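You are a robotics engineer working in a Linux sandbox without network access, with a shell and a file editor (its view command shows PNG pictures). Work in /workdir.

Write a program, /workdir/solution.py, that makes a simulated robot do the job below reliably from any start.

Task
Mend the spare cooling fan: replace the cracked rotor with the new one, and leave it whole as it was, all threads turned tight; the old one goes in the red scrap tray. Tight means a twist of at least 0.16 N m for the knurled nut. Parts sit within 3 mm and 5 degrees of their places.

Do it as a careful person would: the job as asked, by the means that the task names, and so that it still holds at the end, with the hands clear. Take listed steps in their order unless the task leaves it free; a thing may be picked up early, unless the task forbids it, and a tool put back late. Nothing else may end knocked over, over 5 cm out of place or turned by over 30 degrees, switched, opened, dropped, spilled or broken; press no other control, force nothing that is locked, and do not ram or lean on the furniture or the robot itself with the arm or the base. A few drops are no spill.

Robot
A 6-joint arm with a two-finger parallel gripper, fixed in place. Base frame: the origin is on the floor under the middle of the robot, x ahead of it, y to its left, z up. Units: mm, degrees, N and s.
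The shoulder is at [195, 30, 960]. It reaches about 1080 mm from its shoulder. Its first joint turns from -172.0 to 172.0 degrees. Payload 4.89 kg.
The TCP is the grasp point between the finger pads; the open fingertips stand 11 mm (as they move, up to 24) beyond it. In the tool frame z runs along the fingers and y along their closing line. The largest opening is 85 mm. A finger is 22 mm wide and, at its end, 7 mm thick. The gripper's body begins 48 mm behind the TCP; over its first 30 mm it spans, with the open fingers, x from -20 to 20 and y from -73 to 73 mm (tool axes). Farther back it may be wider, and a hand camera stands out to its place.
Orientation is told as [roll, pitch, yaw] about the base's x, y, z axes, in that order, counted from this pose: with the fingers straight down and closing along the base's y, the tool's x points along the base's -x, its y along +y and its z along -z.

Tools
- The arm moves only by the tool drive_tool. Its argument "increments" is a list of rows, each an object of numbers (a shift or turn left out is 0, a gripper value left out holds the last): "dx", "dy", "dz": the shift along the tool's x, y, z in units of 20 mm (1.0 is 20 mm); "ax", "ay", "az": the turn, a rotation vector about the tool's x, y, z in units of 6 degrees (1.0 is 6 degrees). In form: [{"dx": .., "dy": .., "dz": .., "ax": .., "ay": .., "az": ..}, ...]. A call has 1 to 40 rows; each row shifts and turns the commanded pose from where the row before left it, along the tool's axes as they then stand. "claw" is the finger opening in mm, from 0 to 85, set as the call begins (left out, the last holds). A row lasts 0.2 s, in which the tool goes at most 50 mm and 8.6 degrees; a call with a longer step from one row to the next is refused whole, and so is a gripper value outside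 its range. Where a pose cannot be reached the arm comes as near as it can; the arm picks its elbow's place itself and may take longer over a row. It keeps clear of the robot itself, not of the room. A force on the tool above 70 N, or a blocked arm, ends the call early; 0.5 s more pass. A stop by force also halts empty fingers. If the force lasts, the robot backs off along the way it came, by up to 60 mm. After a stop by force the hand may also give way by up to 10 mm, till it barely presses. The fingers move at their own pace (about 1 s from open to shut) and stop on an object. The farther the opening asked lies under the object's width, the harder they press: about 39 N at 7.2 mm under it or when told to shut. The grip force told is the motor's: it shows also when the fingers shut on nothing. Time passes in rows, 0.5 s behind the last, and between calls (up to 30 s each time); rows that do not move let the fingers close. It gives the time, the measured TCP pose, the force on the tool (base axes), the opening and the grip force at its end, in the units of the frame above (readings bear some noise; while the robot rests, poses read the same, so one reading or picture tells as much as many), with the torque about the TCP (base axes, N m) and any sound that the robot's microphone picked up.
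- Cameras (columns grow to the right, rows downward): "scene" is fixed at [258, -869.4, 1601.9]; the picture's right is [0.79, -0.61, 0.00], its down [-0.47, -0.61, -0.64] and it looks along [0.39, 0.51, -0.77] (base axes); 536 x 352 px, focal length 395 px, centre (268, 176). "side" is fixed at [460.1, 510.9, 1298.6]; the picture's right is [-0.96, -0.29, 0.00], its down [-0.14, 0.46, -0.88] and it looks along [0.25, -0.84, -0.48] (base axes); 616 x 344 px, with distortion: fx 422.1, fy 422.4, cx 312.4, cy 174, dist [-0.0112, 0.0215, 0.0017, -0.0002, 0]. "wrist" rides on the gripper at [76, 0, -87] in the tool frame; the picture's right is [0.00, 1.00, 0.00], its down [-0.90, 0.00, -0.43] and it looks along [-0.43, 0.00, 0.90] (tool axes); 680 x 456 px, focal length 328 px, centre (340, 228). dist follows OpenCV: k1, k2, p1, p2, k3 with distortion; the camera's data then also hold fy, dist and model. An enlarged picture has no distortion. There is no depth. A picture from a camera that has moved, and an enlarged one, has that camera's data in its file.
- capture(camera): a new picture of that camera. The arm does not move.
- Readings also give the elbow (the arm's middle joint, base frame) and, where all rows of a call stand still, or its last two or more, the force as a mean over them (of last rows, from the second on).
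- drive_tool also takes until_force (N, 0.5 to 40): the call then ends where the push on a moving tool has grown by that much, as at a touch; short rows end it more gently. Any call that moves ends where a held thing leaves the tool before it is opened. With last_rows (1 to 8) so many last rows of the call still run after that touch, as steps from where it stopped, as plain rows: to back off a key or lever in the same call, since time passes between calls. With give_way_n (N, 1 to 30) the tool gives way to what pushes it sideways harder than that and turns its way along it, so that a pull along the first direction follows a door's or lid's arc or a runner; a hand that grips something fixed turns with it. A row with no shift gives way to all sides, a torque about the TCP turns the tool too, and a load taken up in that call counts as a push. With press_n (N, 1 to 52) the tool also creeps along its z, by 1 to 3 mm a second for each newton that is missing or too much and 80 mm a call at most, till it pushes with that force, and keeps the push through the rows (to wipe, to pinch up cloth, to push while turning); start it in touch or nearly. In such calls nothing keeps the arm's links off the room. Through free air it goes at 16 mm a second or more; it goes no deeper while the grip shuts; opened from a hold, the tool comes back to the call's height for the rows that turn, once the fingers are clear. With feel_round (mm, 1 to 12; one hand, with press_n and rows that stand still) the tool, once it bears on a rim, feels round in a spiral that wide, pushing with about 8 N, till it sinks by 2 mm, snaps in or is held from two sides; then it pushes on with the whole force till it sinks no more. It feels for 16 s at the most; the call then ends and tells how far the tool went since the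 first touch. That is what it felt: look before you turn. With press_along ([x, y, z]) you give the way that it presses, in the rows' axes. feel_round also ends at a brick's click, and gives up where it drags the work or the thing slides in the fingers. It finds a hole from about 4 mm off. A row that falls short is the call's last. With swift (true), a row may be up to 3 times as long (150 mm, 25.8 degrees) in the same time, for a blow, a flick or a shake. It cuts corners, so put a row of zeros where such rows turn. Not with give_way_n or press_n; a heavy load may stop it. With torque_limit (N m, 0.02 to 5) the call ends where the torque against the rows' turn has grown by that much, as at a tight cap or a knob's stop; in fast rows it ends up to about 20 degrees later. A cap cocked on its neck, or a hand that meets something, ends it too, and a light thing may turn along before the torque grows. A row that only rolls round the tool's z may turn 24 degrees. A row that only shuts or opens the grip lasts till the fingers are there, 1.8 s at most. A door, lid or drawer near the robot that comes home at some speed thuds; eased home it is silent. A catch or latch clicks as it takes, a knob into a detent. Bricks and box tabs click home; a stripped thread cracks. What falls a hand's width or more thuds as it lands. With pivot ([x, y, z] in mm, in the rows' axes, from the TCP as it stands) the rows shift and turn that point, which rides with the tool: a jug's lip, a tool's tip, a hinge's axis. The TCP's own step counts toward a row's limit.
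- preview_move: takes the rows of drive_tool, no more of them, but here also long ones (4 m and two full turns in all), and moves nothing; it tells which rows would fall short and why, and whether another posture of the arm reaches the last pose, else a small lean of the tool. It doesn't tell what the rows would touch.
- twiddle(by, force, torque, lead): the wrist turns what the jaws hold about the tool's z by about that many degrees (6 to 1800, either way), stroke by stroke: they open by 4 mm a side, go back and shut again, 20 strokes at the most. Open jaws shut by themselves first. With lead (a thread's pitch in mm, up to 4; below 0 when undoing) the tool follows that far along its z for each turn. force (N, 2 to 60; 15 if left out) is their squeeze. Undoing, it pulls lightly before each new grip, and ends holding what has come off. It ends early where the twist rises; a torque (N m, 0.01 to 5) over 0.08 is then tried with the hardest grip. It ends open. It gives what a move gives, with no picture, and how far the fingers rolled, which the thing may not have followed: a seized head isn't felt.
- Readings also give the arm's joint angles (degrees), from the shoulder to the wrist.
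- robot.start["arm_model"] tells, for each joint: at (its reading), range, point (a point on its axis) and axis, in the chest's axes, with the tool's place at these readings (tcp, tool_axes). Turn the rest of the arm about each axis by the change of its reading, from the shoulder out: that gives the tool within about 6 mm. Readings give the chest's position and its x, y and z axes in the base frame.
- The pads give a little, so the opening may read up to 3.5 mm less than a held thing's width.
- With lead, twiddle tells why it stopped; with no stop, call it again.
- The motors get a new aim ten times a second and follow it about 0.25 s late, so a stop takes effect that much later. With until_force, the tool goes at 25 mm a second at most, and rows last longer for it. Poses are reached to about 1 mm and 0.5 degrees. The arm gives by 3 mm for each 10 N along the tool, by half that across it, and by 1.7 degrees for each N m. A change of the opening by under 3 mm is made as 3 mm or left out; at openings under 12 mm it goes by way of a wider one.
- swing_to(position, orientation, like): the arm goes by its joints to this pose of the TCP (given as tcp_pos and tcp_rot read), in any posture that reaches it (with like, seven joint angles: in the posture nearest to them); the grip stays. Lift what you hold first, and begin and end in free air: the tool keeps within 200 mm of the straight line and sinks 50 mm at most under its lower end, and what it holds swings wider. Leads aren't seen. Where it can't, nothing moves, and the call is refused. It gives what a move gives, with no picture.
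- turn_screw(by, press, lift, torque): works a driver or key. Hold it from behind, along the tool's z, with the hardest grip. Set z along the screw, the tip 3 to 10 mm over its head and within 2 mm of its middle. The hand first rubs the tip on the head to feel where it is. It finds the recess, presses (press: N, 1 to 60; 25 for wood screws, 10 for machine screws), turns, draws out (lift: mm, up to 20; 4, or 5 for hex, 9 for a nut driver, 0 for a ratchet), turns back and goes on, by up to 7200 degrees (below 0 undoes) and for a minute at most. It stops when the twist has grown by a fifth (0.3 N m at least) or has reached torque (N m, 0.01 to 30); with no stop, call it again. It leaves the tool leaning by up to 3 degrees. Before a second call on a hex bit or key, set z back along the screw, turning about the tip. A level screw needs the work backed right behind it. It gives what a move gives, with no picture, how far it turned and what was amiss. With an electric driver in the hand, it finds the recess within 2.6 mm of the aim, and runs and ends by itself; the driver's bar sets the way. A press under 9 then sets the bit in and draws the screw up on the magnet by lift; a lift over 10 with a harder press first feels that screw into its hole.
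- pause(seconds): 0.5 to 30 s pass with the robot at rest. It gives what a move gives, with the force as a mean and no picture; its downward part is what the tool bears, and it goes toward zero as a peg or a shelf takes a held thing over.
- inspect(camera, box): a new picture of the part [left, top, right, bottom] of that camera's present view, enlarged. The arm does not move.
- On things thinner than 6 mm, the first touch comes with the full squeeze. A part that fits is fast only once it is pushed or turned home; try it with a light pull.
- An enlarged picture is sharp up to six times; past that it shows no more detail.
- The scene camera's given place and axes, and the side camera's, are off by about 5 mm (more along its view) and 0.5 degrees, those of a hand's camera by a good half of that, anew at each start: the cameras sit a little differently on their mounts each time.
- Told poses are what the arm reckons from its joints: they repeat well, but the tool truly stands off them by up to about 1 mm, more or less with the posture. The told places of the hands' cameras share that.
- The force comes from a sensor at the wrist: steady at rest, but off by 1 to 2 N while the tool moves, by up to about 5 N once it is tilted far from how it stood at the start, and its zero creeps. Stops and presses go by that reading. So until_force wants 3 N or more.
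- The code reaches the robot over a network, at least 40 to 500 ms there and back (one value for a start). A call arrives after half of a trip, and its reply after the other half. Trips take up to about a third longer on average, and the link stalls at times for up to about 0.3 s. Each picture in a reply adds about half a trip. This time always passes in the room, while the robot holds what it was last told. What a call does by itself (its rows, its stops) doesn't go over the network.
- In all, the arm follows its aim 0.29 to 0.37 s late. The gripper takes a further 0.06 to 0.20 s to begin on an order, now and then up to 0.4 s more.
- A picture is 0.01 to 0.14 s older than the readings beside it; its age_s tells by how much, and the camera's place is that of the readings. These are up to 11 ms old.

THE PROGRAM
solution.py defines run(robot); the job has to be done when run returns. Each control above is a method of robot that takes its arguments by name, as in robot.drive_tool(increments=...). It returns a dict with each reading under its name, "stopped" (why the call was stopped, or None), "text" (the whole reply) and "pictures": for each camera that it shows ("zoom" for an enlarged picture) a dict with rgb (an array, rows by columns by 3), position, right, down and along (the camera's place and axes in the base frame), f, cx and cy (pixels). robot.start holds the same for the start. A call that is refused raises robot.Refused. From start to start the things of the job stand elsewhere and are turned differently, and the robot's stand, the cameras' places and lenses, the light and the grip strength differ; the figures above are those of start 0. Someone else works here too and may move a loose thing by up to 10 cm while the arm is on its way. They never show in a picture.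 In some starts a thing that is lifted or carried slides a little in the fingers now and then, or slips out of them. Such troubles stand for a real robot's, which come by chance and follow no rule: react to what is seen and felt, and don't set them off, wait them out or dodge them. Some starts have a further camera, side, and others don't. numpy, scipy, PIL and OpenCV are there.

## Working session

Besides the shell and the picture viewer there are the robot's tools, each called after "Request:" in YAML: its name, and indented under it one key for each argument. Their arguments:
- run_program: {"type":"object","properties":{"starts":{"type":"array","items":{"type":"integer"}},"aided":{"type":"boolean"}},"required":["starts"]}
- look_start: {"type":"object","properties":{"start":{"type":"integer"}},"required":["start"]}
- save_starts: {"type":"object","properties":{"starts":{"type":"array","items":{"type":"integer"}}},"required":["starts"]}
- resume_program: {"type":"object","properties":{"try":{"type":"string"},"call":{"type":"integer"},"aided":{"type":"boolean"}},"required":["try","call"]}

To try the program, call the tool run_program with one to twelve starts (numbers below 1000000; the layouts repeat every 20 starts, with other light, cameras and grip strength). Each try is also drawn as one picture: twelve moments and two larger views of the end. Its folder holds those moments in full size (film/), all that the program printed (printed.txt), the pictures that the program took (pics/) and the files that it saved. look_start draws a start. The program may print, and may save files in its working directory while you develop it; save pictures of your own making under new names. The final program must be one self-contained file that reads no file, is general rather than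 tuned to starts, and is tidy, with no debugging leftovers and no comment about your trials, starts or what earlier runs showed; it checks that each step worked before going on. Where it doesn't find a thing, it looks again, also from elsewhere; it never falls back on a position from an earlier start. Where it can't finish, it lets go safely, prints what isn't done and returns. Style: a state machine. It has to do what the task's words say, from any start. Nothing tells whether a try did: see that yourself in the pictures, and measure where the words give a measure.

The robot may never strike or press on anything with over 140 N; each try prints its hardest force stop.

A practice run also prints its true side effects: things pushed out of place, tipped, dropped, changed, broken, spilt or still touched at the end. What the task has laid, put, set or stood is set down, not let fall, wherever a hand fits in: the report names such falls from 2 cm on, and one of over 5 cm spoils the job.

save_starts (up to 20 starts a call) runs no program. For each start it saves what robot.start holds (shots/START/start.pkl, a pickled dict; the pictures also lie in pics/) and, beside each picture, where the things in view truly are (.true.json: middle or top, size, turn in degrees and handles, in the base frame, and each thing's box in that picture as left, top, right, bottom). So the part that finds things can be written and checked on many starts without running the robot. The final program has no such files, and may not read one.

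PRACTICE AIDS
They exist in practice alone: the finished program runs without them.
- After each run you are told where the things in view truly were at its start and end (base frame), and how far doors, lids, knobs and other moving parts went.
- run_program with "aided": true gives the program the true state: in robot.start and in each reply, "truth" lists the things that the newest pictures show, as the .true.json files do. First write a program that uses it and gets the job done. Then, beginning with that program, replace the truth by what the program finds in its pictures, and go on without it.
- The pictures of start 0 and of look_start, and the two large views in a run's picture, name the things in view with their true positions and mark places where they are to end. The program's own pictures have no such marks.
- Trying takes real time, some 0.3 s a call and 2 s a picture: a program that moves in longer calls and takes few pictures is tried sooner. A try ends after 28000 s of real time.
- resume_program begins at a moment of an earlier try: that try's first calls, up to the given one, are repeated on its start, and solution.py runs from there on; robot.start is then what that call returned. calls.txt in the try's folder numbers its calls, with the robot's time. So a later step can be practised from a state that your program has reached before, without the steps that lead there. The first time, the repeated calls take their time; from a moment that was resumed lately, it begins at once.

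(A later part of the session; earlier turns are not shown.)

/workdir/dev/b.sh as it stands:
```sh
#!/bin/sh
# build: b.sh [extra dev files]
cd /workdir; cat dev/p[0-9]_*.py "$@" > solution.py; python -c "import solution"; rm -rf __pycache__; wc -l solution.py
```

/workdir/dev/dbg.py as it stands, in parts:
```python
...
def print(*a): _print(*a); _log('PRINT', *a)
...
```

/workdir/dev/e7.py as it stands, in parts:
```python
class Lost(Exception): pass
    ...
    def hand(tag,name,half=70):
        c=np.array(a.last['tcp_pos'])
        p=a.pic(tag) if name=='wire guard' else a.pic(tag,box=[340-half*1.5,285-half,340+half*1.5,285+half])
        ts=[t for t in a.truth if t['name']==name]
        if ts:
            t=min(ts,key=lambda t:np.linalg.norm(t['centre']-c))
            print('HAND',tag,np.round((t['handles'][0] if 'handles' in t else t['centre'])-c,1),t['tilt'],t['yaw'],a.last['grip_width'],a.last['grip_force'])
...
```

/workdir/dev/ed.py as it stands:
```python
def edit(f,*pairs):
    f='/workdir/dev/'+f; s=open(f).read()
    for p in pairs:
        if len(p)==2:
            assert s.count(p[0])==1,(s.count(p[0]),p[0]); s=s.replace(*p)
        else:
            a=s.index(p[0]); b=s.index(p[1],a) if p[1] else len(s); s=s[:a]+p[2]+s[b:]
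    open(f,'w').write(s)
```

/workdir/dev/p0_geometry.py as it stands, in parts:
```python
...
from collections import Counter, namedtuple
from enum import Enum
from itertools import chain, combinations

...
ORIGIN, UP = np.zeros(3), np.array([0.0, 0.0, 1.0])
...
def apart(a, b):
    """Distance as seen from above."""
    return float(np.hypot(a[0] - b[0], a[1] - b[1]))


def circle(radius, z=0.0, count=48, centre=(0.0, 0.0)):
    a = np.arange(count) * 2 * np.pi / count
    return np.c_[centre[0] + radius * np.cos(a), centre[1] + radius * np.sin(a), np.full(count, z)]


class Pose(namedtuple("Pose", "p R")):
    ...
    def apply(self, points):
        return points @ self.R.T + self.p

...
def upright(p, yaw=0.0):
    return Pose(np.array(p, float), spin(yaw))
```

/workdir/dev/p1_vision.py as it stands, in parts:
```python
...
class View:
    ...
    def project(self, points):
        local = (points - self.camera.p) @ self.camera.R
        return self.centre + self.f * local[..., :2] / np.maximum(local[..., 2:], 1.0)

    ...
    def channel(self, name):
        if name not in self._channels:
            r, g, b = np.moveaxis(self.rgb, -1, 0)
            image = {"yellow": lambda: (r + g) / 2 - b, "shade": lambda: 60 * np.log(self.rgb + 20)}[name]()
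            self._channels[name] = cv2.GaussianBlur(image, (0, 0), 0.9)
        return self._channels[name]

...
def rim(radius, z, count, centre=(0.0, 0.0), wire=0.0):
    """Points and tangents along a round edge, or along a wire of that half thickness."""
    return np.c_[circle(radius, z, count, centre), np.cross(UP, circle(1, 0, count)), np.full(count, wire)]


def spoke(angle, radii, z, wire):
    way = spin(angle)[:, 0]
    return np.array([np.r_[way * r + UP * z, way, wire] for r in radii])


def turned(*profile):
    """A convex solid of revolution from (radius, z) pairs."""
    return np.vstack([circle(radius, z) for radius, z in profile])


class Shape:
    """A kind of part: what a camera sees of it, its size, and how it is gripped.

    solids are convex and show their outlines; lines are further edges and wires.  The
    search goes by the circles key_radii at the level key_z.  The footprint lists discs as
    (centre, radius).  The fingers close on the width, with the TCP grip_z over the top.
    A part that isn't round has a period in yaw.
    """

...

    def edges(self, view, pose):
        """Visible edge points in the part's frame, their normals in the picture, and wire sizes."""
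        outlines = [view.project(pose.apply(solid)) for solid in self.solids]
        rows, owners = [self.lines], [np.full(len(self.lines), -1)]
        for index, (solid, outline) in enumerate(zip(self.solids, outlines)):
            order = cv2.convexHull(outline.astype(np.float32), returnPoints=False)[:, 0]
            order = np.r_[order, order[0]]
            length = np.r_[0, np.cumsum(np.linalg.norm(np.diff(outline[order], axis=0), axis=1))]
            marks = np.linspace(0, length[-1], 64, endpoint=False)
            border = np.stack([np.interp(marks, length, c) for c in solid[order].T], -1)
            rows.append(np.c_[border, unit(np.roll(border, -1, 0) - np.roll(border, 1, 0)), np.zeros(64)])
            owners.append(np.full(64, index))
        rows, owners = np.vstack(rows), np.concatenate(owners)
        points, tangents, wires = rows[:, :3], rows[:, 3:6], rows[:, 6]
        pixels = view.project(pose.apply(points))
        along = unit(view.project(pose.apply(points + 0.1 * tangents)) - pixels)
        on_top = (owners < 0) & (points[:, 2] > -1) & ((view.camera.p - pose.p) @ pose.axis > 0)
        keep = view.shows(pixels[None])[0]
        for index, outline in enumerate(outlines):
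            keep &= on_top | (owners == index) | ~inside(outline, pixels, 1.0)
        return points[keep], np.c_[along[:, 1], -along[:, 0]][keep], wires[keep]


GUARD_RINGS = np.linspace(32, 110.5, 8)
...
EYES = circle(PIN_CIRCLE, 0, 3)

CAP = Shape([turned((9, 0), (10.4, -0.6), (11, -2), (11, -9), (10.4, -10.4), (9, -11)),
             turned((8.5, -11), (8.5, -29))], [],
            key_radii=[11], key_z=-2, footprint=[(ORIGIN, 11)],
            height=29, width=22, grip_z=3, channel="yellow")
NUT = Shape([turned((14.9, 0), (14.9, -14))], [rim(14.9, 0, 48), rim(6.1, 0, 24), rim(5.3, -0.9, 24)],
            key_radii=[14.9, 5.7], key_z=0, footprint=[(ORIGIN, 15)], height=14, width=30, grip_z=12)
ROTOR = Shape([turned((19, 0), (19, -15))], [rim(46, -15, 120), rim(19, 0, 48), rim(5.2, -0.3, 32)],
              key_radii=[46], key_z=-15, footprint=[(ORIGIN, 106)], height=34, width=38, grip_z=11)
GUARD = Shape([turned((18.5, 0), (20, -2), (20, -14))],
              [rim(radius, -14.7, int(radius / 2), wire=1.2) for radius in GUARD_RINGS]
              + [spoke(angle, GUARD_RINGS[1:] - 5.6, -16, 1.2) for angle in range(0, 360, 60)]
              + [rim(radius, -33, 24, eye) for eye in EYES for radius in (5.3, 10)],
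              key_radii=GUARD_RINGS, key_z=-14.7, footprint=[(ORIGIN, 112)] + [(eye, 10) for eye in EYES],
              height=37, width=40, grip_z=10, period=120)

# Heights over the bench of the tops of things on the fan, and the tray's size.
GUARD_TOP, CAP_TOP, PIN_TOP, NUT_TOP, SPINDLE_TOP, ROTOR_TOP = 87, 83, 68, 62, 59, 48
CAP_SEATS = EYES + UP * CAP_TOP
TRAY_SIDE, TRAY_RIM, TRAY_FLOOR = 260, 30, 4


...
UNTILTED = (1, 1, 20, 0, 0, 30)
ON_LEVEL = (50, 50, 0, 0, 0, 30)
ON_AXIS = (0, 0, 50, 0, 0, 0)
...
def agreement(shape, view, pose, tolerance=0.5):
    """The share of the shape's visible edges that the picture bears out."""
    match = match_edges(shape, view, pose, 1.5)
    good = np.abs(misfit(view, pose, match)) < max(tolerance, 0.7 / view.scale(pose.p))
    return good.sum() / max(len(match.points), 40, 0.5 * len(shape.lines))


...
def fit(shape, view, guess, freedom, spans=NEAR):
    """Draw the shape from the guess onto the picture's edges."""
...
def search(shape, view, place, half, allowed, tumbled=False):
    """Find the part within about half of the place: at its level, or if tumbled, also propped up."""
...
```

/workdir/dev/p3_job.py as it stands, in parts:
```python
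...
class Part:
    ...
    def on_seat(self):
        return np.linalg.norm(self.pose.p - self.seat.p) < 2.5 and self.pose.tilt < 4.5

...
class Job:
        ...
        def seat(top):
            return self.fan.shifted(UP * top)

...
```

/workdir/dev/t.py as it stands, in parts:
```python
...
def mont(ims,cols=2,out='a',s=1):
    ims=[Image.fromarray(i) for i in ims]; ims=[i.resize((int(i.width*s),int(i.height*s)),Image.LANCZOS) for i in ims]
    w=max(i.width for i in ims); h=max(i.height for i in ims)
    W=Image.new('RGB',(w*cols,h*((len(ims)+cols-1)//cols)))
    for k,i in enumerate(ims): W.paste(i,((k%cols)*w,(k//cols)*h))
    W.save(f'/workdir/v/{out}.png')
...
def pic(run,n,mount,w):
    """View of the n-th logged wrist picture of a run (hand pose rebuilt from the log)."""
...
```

```bash
cd /workdir; L=runs/014_start43/log.txt; grep CAL $L; awk '/STATE SURVEY/{f=1} f' $L | cut -c1-200 | head -22; for s in 42 45 47 49 51; do echo $s; grep -m1 -B5 "STATE CHECK" runs/014_start$s/log.txt | cut -c1-150; done
```

```text
STATE FIND_FAN -> CALIBRATE [ 605.  -158.5  739. ] y-0.1 t0.0
CAL [-1.86, -1.8, 0.0, -0.02, -0.08, 0.06] [ 604.3 -160.   739.5] y0.2 t0.0 28 0.18
STATE CALIBRATE -> SURVEY [ 604.3 -160.   740.1] y0.2 t0.0
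STATE SURVEY -> PULL_CAPS [ 604.3 -160.   740.1] y0.2 t0.0
 drv 12 {'claw': 42} [ 737.7 -158.8  877.7] y0.1 t0.1 aim- [ 0.6 -0.8  0.4] Mz 0.02 w 42.0 j6 -24.4 t: 51.5 force: [-0.2, -0.4, -0.5]
 drv 1 {'claw': 42} [ 738.  -158.6  871.2] y0.1 t0.1 aim- [ 0.3 -1.  -0.1] Mz 0.02 w 42.0 j6 -24.4 t: 52.8 force: [-0.2, -0.8, 0.4]
 pic 12 [738.0, -158.6, 871.2, -0.1, 0.1, 0.1, 42.0, -1.86, -1.8, 0.58, -0.02, -0.08, 0.06]
SEE fit_resting [ 738.3 -159.8  823.1] y0.0 t0.0 0.85
 drv 10 {'until_force': 8} [ 738.3 -159.   826.3] y0.1 t0.1 aim- [ 0.  -0.8 -0.2] Mz 0.0 w 42.0 j6 -24.4 t: 56.3 force: [0.2, -0.9, 0.7]
 drv 1 {'until_force': 8} [ 738.3 -159.   826.3] y0.1 t0.1 aim- [-0.  -0.8 -0.2] Mz 0.01 w 42.0 j6 -24.4 t: 57.6 force: [0.4, -0.8, 0.7]
 drv 1 {'until_force': 8} [ 737.8 -159.7  825.1] y0.1 t0.1 aim- [ 0.5 -0.1  1. ] Mz 0.01 w 42.0 j6 -24.5 t: 59.0 force: [0.1, -0.2, 0.2]
 pic 13 [737.8, -159.7, 825.1, -0.1, 0.1, 0.1, 42.0, -1.86, -1.8, 0.58, -0.02, -0.08, 0.06]
SEE fit_resting [ 743.  -159.6  820.2] y0.0 t11.7 0.86
 drv 5 {} [ 738.5 -160.1  871.5] y0.6 t0.4 aim- [-0.2  0.3 -0.4] Mz -0.01 w 42.0 j6 -25.1 t: 61.5 force: [-0.6, -0.6, -0.1]
 drv 2 {'claw': 42} [ 752.6 -160.   867.2] y0.5 t11.6 aim- [ 0.1  0.2 -0. ] Mz 0.02 w 42.0 j6 -22.7 t: 63.0 force: [-0.7, -0.2, 0.5]
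 pic 14 [752.6, -160.0, 867.2, 0.44, 11.6, 0.55, 42.0, -1.86, -1.8, 0.58, -0.02, -0.08, 0.06]
SEE fit_resting [ 738.3 -159.6  823.1] y0.0 t0.0 0.85
 drv 2 {'claw': 42} [ 738.1 -160.1  871.9] y0.6 t0.3 aim- [ 0.2  0.5 -0.8] Mz -0.01 w 42.0 j6 -25.1 t: 64.9 force: [-0.5, -0.2, 0.5]
 pic 15 [738.1, -160.1, 871.9, 0.3, 0.0, 0.6, 42.0, -1.86, -1.8, 0.58, -0.02, -0.08, 0.06]
SEE fit_resting [ 738.2 -159.4  823.1] y0.0 t0.0 0.83
 drv 10 {'until_force': 8} [ 738.1 -160.1  826.7] y0.6 t0.3 aim- [ 0.1  0.7 -0.6] Mz 0.01 w 42.0 j6 -25.1 t: 68.4 force: [-0.4, -0.2, 0.2]
 drv 1 {'until_force': 8} [ 738.5 -159.2  825.8] y0.1 t0.3 aim- [-0.3 -0.2  0.2] Mz 0.02 w 42.0 j6 -24.5 t: 69.8 force: [-0.1, 0.0, 0.1]
 pic 16 [738.5, -159.2, 825.8, 0.3, 0.0, 0.1, 42.0, -1.86, -1.8, 0.58, -0.02, -0.08, 0.06]
SEE fit_resting [ 741.8 -159.7  820.8] y0.0 t10.2 0.88
 drv 5 {} [ 738.3 -159.   870.7] y0.1 t0.3 aim- [-0.1 -0.4  0.3] Mz -0.02 w 42.0 j6 -24.5 t: 72.3 force: [-0.3, 0.4, -0.2]
42
 drv 10 {'claw': 85} [ 603.6 -360.3  949.9] y-0.1 t0.3 aim- [0.1 0.8 0.3] Mz -0.04 w 85.1 j6 -45.2 t: 805.0 force: [0.3, -0.4, -0.7]
 pic 68 [603.6, -360.3, 949.9, -0.2, 0.2, -0.1, 85.1, -0.45, 1.14, -1.75, -0.26, -0.18, 0.04]
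SEE fit_resting [ 746.8 -359.9  813.8] y0.6 t1.0 0.94
SEE fit_resting [ 536.7 -243.6  823.2] y-0.3 t0.0 0.93
SEE fit_resting [ 536.1 -475.6  823.2] y-0.6 t0.0 0.9
STATE CHECK -> FIT_CAPS [ 603.6 -359.5  740.2] y-0.1 t0.0
45
 drv 9 {'claw': 85} [ 752.9 -310.7  950.2] y0.0 t0.1 aim- [0.  0.1 0.1] Mz 0.0 w 85.3 j6 -34.3 t: 870.4 force: [0.2, 0.0, -0.1]
 pic 66 [752.9, -310.7, 950.2, 0.1, 0.0, 0.0, 85.3, 0.88, 1.0, 1.58, -0.19, -0.2, 0.02]
SEE fit_resting [ 897.3 -310.7  812.8] y-0.1 t2.2 1.0
SEE fit_resting [ 685.9 -194.7  823.3] y-0.5 t0.0 1.0
SEE fit_resting [ 686.  -426.8  823.3] y0.2 t0.0 0.95
STATE CHECK -> FIT_CAPS [ 752.9 -310.6  740.3] y-0.0 t0.0
47
 drv 10 {'claw': 85} [ 603.9 -211.   949.7] y-0.1 t0.1 aim- [ 0.5  0.7 -0. ] Mz 0.01 w 85.3 j6 -34.4 t: 748.0 force: [0.0, -0.2, -0.9]
 pic 66 [603.9, -211.0, 949.7, -0.1, 0.0, -0.1, 85.3, -0.66, -1.51, 3.7, -0.02, 0.25, -0.08]
SEE fit_resting [ 745.6 -209.9  815.1] y-0.4 t1.0 0.95
SEE fit_resting [537.1 -94.3 822.7] y-0.1 t0.0 1.0
SEE fit_resting [ 537.6 -326.7  822.7] y0.0 t0.0 0.93
STATE CHECK -> FIT_CAPS [ 604.3 -210.3  739.7] y0.1 t0.0
49
 drv 10 {'claw': 85} [ 654.1 -310.3  950.2] y0.1 t0.2 aim- [0.2 0.  0.2] Mz -0.01 w 85.1 j6 -39.3 t: 890.7 force: [-0.2, -0.7, 0.1]
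 pic 73 [654.1, -310.3, 950.2, 0.2, -0.1, 0.1, 85.1, -1.63, -2.19, 0.57, 0.01, 0.2, 0.13]
SEE fit_resting [ 799.7 -309.9  813.1] y0.1 t4.2 0.95
SEE fit_resting [ 587.2 -194.4  823.4] y-0.5 t0.0 0.92
SEE fit_resting [ 587.5 -426.5  823.4] y-0.0 t0.0 1.0
STATE CHECK -> FIT_CAPS [ 654.3 -310.2  740.4] y0.1 t0.0
51
 drv 10 {'claw': 85} [ 602.4 -309.7  949.8] y0.2 t0.1 aim- [ 0.5  0.  -0.1] Mz 0.04 w 85.3 j6 -42.3 t: 828.1 force: [0.2, -0.6, -0.5]
 pic 66 [602.4, -309.7, 949.8, -0.0, 0.1, 0.2, 85.3, -2.9, 1.15, 1.3, -0.14, -0.07, 0.01]
SEE fit_resting [ 747.2 -309.8  812.8] y0.6 t1.2 1.0
SEE fit_resting [ 536.3 -193.5  822.7] y0.3 t0.0 0.96
SEE fit_resting [ 536.1 -426.   822.7] y-0.0 t0.0 0.93
STATE CHECK -> FIT_CAPS [ 602.9 -309.7  739.7] y-0.1 t0.0
```

```bash
cd /workdir/dev; cat > t7.py <<'E'
from t import *
ims=[]
def crop(v,it,p,h):
    u=v.project(p); k=456/(2*h); M=np.array([[k,0,228-k*u[0]],[0,k,228-k*u[1]]])
    im=cv2.warpAffine((255*(v.rgb/255)**.7).astype('uint8'),M,(456,456),flags=cv2.INTER_CUBIC)
    ye=cv2.warpAffine(np.uint8((v.channel('yellow')*1.6).clip(0,255)),M,(456,456),flags=cv2.INTER_CUBIC)
    for sh,pose in it:
        for q in v.project(pose.apply(sh.edges(v,pose)[0])): cv2.circle(im,tuple(int(round(x*16)) for x in M@np.r_[q,1]),18,(255,0,0),-1,cv2.LINE_AA,4)
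    return im,np.dstack([ye]*3)
B=[]
for run,n,c,h in (('014_start43',12,[738.3,-159.7,823.1],200),('014_start43',13,[738.3,-159.7,823.1],200),('014_start45',66,[886.9,-310.6,823.3],40)):
    v=pic(run,n,None,22); g=upright(c); print(agreement(CAP,v,g),fit(CAP,v,g,ON_LEVEL)); a,b=crop(v,[(CAP,g)],g.p-UP*14,h); ims.append(a); B.append(b)
mont(ims+B,3,s=.9)
E
python t7.py
```

```text
0.8533333333333334 Sighting(pose=Pose(p=array([ 738.24, -159.79,  823.1 ]), R=array([[1., 0., 0.],
       [0., 1., 0.],
       [0., 0., 1.]])), score=np.float64(0.84))
0.55 Sighting(pose=Pose(p=array([ 737.7 , -159.68,  823.1 ]), R=array([[1., 0., 0.],
       [0., 1., 0.],
       [0., 0., 1.]])), score=np.float64(0.5375))
0.7142857142857143 Sighting(pose=Pose(p=array([ 886.26, -310.58,  823.3 ]), R=array([[1., 0., 0.],
       [0., 1., 0.],
       [0., 0., 1.]])), score=np.float64(0.6883116883116883))
```

View /workdir/v/a.png

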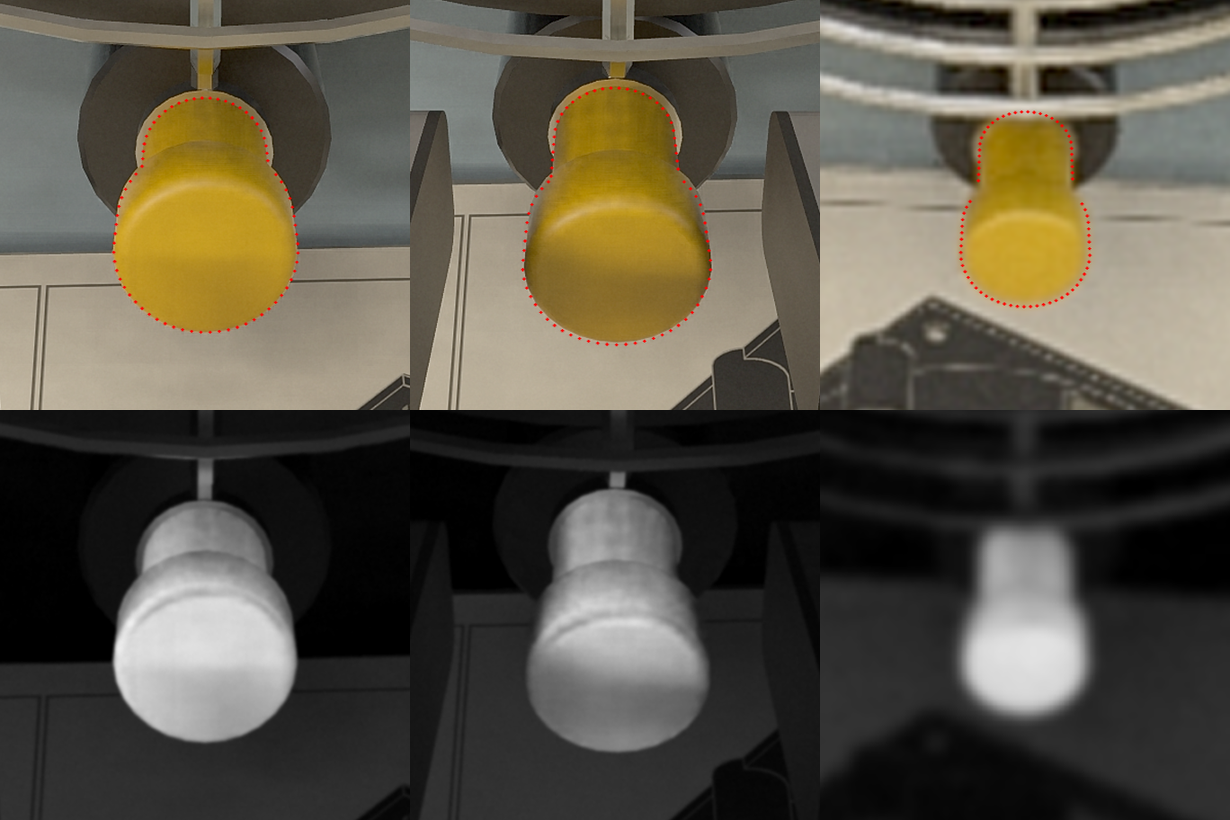

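```bash
cd /workdir/dev; nproc; cat > t10.py <<'E'
from t import *
import re
from multiprocessing import Pool
head=turned((9, 0), (10.4, -0.6), (11, -2), (11, -9), (10.4, -10.4), (9, -11)); stem=turned((8.5, -11), (8.5, -29))
mk=lambda s,c:Shape(s,[],[11],-2,[(ORIGIN,11)],29,22,3,c)
V={'yf':mk([head,stem],'yellow'),'sf':mk([head,stem],'shade'),'yh':mk([head],'yellow'),'sh':mk([head],'shade')}
def one(run):
    L=open(f'../runs/{run}/log.txt').read(); m=re.search(r'STATE CALIBRATE -> SURVEY \[(.*?)\] y(\S+)',L); F=upright([float(x) for x in m[1].split()],float(m[2])); S=F.apply(CAP_SEATS)
    out=[]; n=0; st=''; done=set()
    for l in L.split('\n'):
        if l.startswith('STATE'): st=l.split()[3]
        if l.startswith(' pic'): n=int(l.split()[1])
        if n>75: break
        if l.startswith('SEE fit_resting'):
            p=np.array([float(x) for x in re.search(r'\[(.*?)\]',l)[1].split()]); d=np.linalg.norm(S-p,axis=1)
            if d.min()<20: c=[S[d.argmin()]]; v=pic(run,n,None,0); h=v.hand.p[2]-c[0][2]; kind='close' if h<20 else 'hover' if h<70 else 'over'
            elif st=='FIT_GUARD' and apart(p,F.p)<5: c=S; v=pic(run,n,None,0); kind='none'
            else: continue
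            for q in c:
                r=[fit(sh,v,upright(q),ON_AXIS) for sh in V.values()]
                out.append((kind,[s.score for s in r],[s.pose.p[2]-q[2] for s in r]))
    return out
R=sum(Pool(4).map(one,[r.split('/')[-1] for r in glob.glob('../runs/01[34]_*')]),[])
for kind in ('close','hover','over','none'):
    s=np.array([r[1] for r in R if r[0]==kind]); z=np.array([r[2] for r in R if r[0]==kind]); print(kind,len(s),list(V))
    print('  score min',s.min(0),'p5',np.percentile(s,5,0),'med',np.median(s,0),'max',s.max(0)); print('  dz',z.min(0),z.max(0),z.std(0))
E
python t10.py; cd ..; grep -h "SEE fit_resting" runs/014*/log.txt | grep -v " t0.0 " | awk '{print}' | grep -v " 8[12][0-9]\.[0-9 ]\]" | head -30
```

```text
2
close 66 ['yf', 'sf', 'yh', 'sh']
  score min [0.44 0.41 0.58 0.5 ] p5 [0.54 0.59 0.73 0.79] med [0.69 0.7  0.88 0.96] max [0.91 0.91 1.   1.  ]
  dz [-0.88 -0.92 -0.88 -0.99] [1.92 1.89 1.73 1.73] [0.38 0.4  0.38 0.4 ]
hover 146 ['yf', 'sf', 'yh', 'sh']
  score min [0.44 0.53 0.52 0.56] p5 [0.76 0.62 0.79 0.78] med [0.86 0.68 0.97 0.97] max [1.   0.92 1.   1.  ]
  dz [-1.34 -1.76 -1.36 -1.66] [2.25 2.24 2.05 2.01] [0.5  0.54 0.49 0.51]
over 54 ['yf', 'sf', 'yh', 'sh']
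  score min [0.58 0.36 0.58 0.38] p5 [0.67 0.42 0.58 0.41] med [0.91 0.63 0.77 0.73] max [1.   0.9  0.88 0.94]
  dz [-1.12 -2.16 -1.22 -1.9 ] [1.18 1.01 1.06 0.99] [0.48 0.91 0.48 0.88]
none 42 ['yf', 'sf', 'yh', 'sh']
  score min [0.12 0.19 0.02 0.09] p5 [0.14 0.2  0.03 0.12] med [0.25 0.32 0.1  0.2 ] max [0.41 0.47 0.23 0.47]
  dz [-5.05 -4.09 -3.16 -5.57] [-0.65 -0.68  6.07  5.55] [0.92 0.91 2.51 2.79]
SEE fit_resting [ 705.3 -263.5  836.4] y-0.0 t10.5 0.32
```

```bash
cd /workdir/dev; python - <<'E'
from ed import edit
edit('p1_vision.py',
 ('class Shape:','    def edges(self','''@dataclass(eq=False)
class Shape:
    """A kind of part: what a camera sees of it, its size, and how it is gripped."""
    solids: list            # convex bodies that show their outlines
    lines: np.ndarray       # further edges and wires
    key_radii: np.ndarray   # the circles that a search goes by, at the level key_z
    key_z: float
    footprint: list         # discs, as (centre, radius)
    height: float
    width: float            # what the fingers close on, with the TCP grip_z over the top
    grip_z: float
    channel: str = "shade"
    period: float = 0       # in yaw, if the part isn't round
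    covers: tuple = ()      # convex bodies that only hide edges

'''),
 ('for solid in self.solids]','for solid in (*self.solids, *self.covers)]'),
 ('CAP = Shape(','# Heights over','''CAP = Shape([turned((9, 0), (10.4, -0.6), (11, -2), (11, -9), (10.4, -10.4), (9, -11)),
             turned((8.5, -11), (8.5, -29))], np.zeros((0, 7)),
            key_radii=np.array([11]), key_z=-2, footprint=[(ORIGIN, 11)],
            height=29, width=22, grip_z=3, channel="yellow")
# On the fan, the bright eye under a cap mirrors its stem, so only the head's outline counts.
FITTED_CAP = replace(CAP, solids=CAP.solids[:1], covers=CAP.solids[1:])
NUT = Shape([turned((14.9, 0), (14.9, -14))], np.r_[rim(14.9, 0, 48), rim(6.1, 0, 24), rim(5.3, -0.9, 24)],
            key_radii=np.array([14.9, 5.7]), key_z=0, footprint=[(ORIGIN, 15)],
            height=14, width=30, grip_z=12)
ROTOR = Shape([turned((19, 0), (19, -15))], np.r_[rim(46, -15, 120), rim(19, 0, 48), rim(5.2, -0.3, 32)],
              key_radii=np.array([46]), key_z=-15, footprint=[(ORIGIN, 106)],
              height=34, width=38, grip_z=11)
GUARD = Shape([turned((18.5, 0), (20, -2), (20, -14))],
              np.vstack([rim(radius, -14.7, int(radius / 2), wire=1.2) for radius in GUARD_RINGS]
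                        + [spoke(angle, GUARD_RINGS[1:] - 5.6, -16, 1.2) for angle in range(0, 360, 60)]
                        + [rim(radius, -33, 24, eye) for eye in EYES for radius in (5.3, 10)]),
              key_radii=GUARD_RINGS, key_z=-14.7, footprint=[(ORIGIN, 112)] + [(eye, 10) for eye in EYES],
              height=37, width=40, grip_z=10, period=120)

'''))
edit('p0_geometry.py',('from enum import Enum\n','from dataclasses import dataclass, replace\nfrom enum import Enum\n'))
edit('p3_job.py',
 ('''        else:
            floor =''','''        elif part in self.caps and apart(part.pose.p, part.seat.p) < 5:
            seen = fit(FITTED_CAP, view, part.seat, UNTILTED)
        else:
            floor ='''))
E
sed -i "s/^V=.*/V={'fc':FITTED_CAP}/; s/upright(q),ON_AXIS/upright(q),UNTILTED/; s/^mk=.*//; s/Pool(4)/Pool(2)/; s/s.pose.p\[2\]-q\[2\] for/np.linalg.norm(s.pose.p-q) for/" t10.py; python t10.py; cd ..; grep -B8 -A32 -m1 "slipped" runs/014_start44/log.txt | cut -c1-220
```

```text
close 66 ['fc']
  score min [0.76] p5 [0.76] med [1.] max [1.]
  dz [0.09] [1.64] [0.27]
hover 146 ['fc']
  score min [1.] p5 [1.] med [1.] max [1.]
  dz [0.19] [2.24] [0.38]
over 54 ['fc']
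  score min [0.69] p5 [0.77] med [1.] max [1.]
  dz [0.33] [1.64] [0.31]
none 42 ['fc']
  score min [0.] p5 [0.] med [0.] max [0.15]
  dz [0.] [3.17] [0.88]
 drv 2 {} [ 704.2 -261.   822.8] y121.6 t0.0 aim- [ 0.2 -0.1 -0. ] Mz 0.0 w 27.7 j6 -154.8 t: 308.0 force: [-0.6, 0.1, -0.5]
 drv 0 {'claw': 42} [ 704.2 -261.   822.8] y121.6 t0.0 aim- [ 0.2 -0.1 -0. ] Mz 0.0 w 41.9 j6 -154.8 t: 309.5 force: [-0.5, -0.1, -0.7]
 drv 16 {} [ 703.8 -260.9  822.6] y171.8 t0.2 aim- [ 0.6 -0.2  0.2] Mz 0.0 w 41.9 j6 155.0 t: 313.6 force: [-0.2, 0.1, -0.3]
 drv 0 {'claw': 14} [ 703.8 -260.8  822.7] y171.9 t0.2 aim- [ 0.6 -0.3  0.1] Mz -0.01 w 27.7 j6 154.9 t: 315.3 force: [0.1, 0.3, -0.1]
 drv 39 {} [ 704.1 -260.7  824. ] y122.0 t0.0 aim- [ 0.3 -0.4  0.1] Mz 0.0 w 27.7 j6 -155.2 t: 324.0 force: [-0.1, -0.3, -0.3]
 drv 2 {} [ 704.3 -260.6  826.8] y121.9 t0.1 aim- [ 0.1 -0.5  0.3] Mz -0.01 w 27.7 j6 -155.1 t: 325.9 force: [-0.4, 0.1, -1.1]
 drv 10 {'until_force': 30} [ 704.  -260.7  848.8] y121.9 t0.0 aim- [0. 0. 0.] Mz 0.0 w 13.9 j6 -155.1 t: 327.6 force: [0.0, 0.2, -0.5] stopped in row 5: the held thing left the tool; the commanded pose is now the measur
STATE UNDO_NUT -> None [ 704.4 -261.   740.7] y-0.0 t0.0
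PRINT Trying to undo the nut: a part slipped out of the fingers.
 drv 0 {} [ 704.2 -260.8  848.8] y121.9 t0.1 aim- [-0.2  0.1  0. ] Mz 0.0 w 13.9 j6 -155.1 t: 329.5 force: [-0.1, 0.0, -0.8]
 drv 0 {'claw': 33.9} [ 704.2 -260.8  848.8] y121.9 t0.1 aim- [-0.2  0.1  0. ] Mz 0.0 w 34.0 j6 -155.1 t: 330.9 force: [0.1, 0.1, -0.6]
 drv 6 {'until_force': 30} [ 704.3 -260.6  878.8] y121.9 t0.1 aim- [-0.3 -0.1 -0.1] Mz 0.0 w 34.0 j6 -155.1 t: 333.5 force: [0.0, -0.2, -0.6]
STATE RECOVER -> UNDO_NUT [ 704.4 -261.   740.7] y-0.0 t0.0
 drv 1 {'claw': 50} [ 704.2 -261.   884.6] y121.9 t0.1 aim- [0.  0.2 0.1] Mz -0.01 w 50.2 j6 -155.1 t: 334.9 force: [-0.6, -0.4, -0.9]
 pic 30 [704.2, -261.0, 884.6, 0.17, 0.05, 121.9, 50.2, 0.39, 0.98, 2.28, -0.22, -0.06, 0.16]
SEE fit_resting [ 705.3 -263.5  836.4] y-0.0 t10.5 0.32
 drv 16 {'claw': 85} [ 704.1 -261.1  930.9] y0.0 t0.1 aim- [ 0.1  0.3 -0.2] Mz -0.01 w 84.8 j6 -33.2 t: 340.3 force: [-0.3, 0.2, -0.6]
 pic 31 [704.1, -261.1, 930.9, 0.1, 0.0, 0.0, 84.8, 0.39, 0.98, 2.28, -0.22, -0.06, 0.16]
SEE search [ 806.2 -190.3  754.7] y0.0 t0.0 0.41
SEE search [ 703.7 -261.   813.6] y-0.1 t1.9 0.84
 drv 16 {'claw': 50} [ 702.1 -260.8  870.5] y122.0 t1.6 aim- [-0.2  0.   0.1] Mz 0.01 w 50.2 j6 -155.5 t: 364.9 force: [0.0, 0.0, 0.3]
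 pic 32 [702.1, -260.8, 870.5, -1.68, -1.02, 122.0, 50.2, 0.39, 0.98, 2.28, -0.22, -0.06, 0.16]
SEE fit_resting [ 704.4 -261.4  812.8] y-0.1 t0.7 0.89
 drv 10 {'until_force': 8} [ 704.2 -261.6  825.2] y121.9 t0.4 aim- [ 0.   0.1 -0.4] Mz 0.0 w 50.2 j6 -155.3 t: 368.9 force: [-0.5, 0.0, 0.5]
 pic 33 [704.2, -261.6, 825.2, -0.45, -0.31, 121.9, 50.2, 0.39, 0.98, 2.28, -0.22, -0.06, 0.16]
SEE fit_resting [ 704.3 -261.5  812.5] y-0.1 t0.6 0.86
 drv 0 {'claw': 14} [ 704.4 -261.4  825.3] y121.9 t0.4 aim- [-0.2 -0.1 -0.5] Mz 0.01 w 27.7 j6 -155.3 t: 371.2 force: [1.1, 0.6, 0.6]
 drv 10 {'until_force': 30} [ 704.6 -261.1  872.5] y121.9 t0.4 aim- [-0.4 -0.4  0.3] Mz -0.01 w 27.7 j6 -155.2 t: 374.1 force: [-0.1, -0.1, -1.0]
 drv 1 {} [ 704.8 -261.2  879.3] y121.9 t0.4 aim- [-0.6 -0.3 -0.5] Mz 0.0 w 27.7 j6 -155.2 t: 375.6 force: [-0.1, -0.3, -1.2]
 drv 16 {} [ 495.3 -260.7  879.4] y0.1 t0.4 aim- [-0.9 -0.6 -0.7] Mz 0.01 w 27.7 j6 -46.4 t: 380.1 force: [0.5, 0.0, -0.6]
 drv 3 {} [ 494.8 -260.9  784.2] y0.1 t0.4 aim- [-0.4 -0.4 -0.7] Mz 0.02 w 27.7 j6 -46.4 t: 382.1 force: [-0.1, -0.1, -0.1]
 pic 34 [494.8, -260.9, 784.2, 0.4, 0.2, 0.1, 27.7, 0.39, 0.98, 2.28, -0.22, -0.06, 0.16]
SEE fit_held [ 495.5 -261.   769.3] y-121.9 t0.4 0.86
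GRIP nut [  0.8  -0.2 -14.9] y-122.0 t0.1
 drv 1 {} [ 494.1 -260.3  785.7] y0.1 t0.4 aim- [-0.5 -0.6 -0.1] Mz 0.0 w 27.7 j6 -46.5 t: 384.4 force: [0.0, 0.2, -0.7]
 drv 1 {} [ 493.4 -261.5  785.6] y0.1 t0.3 aim- [ 0.2  0.6 -0. ] Mz -0.01 w 27.7 j6 -46.7 t: 385.9 force: [0.1, 0.2, -1.0]
 drv 8 {'until_force': 3.5} [ 493.8 -261.5  769.7] y0.1 t0.2 aim- [-0.2  0.6 -0. ] Mz 0.01 w 27.7 j6 -46.7 t: 388.2 force: [-0.3, 0.4, 0.4] stopped in row 8: the force on the tool changed by as much as was asked; the com
 drv 0 {'claw': 50} [ 493.8 -261.5  769.6] y0.1 t0.2 aim- [-0.2  0.6  0.1] Mz 0.02 w 50.2 j6 -46.7 t: 389.8 force: [-0.5, 0.2, 0.4]
 drv 4 {} [ 493.6 -261.1  814.9] y0.1 t0.2 aim- [-0.1  0.1 -0.2] Mz -0.01 w 50.2 j6 -46.7 t: 391.9 force: [-0.1, 0.0, -0.5]
 pic 35 [493.6, -261.1, 814.9, 0.1, -0.2, 0.1, 50.2, 0.39, 0.98, 2.28, -0.22, -0.06, 0.16]
SEE fit_resting [ 494.9 -261.6  754.7] y-121.9 t0.0 0.9
```

```bash
cd /workdir/dev; python - <<'E'
from ed import edit
edit('p3_job.py',('self.seat.p) < 2.5 and','self.seat.p) < 3 and'))
E
./b.sh dev/dbg.py
```

```text
1278 solution.py
```

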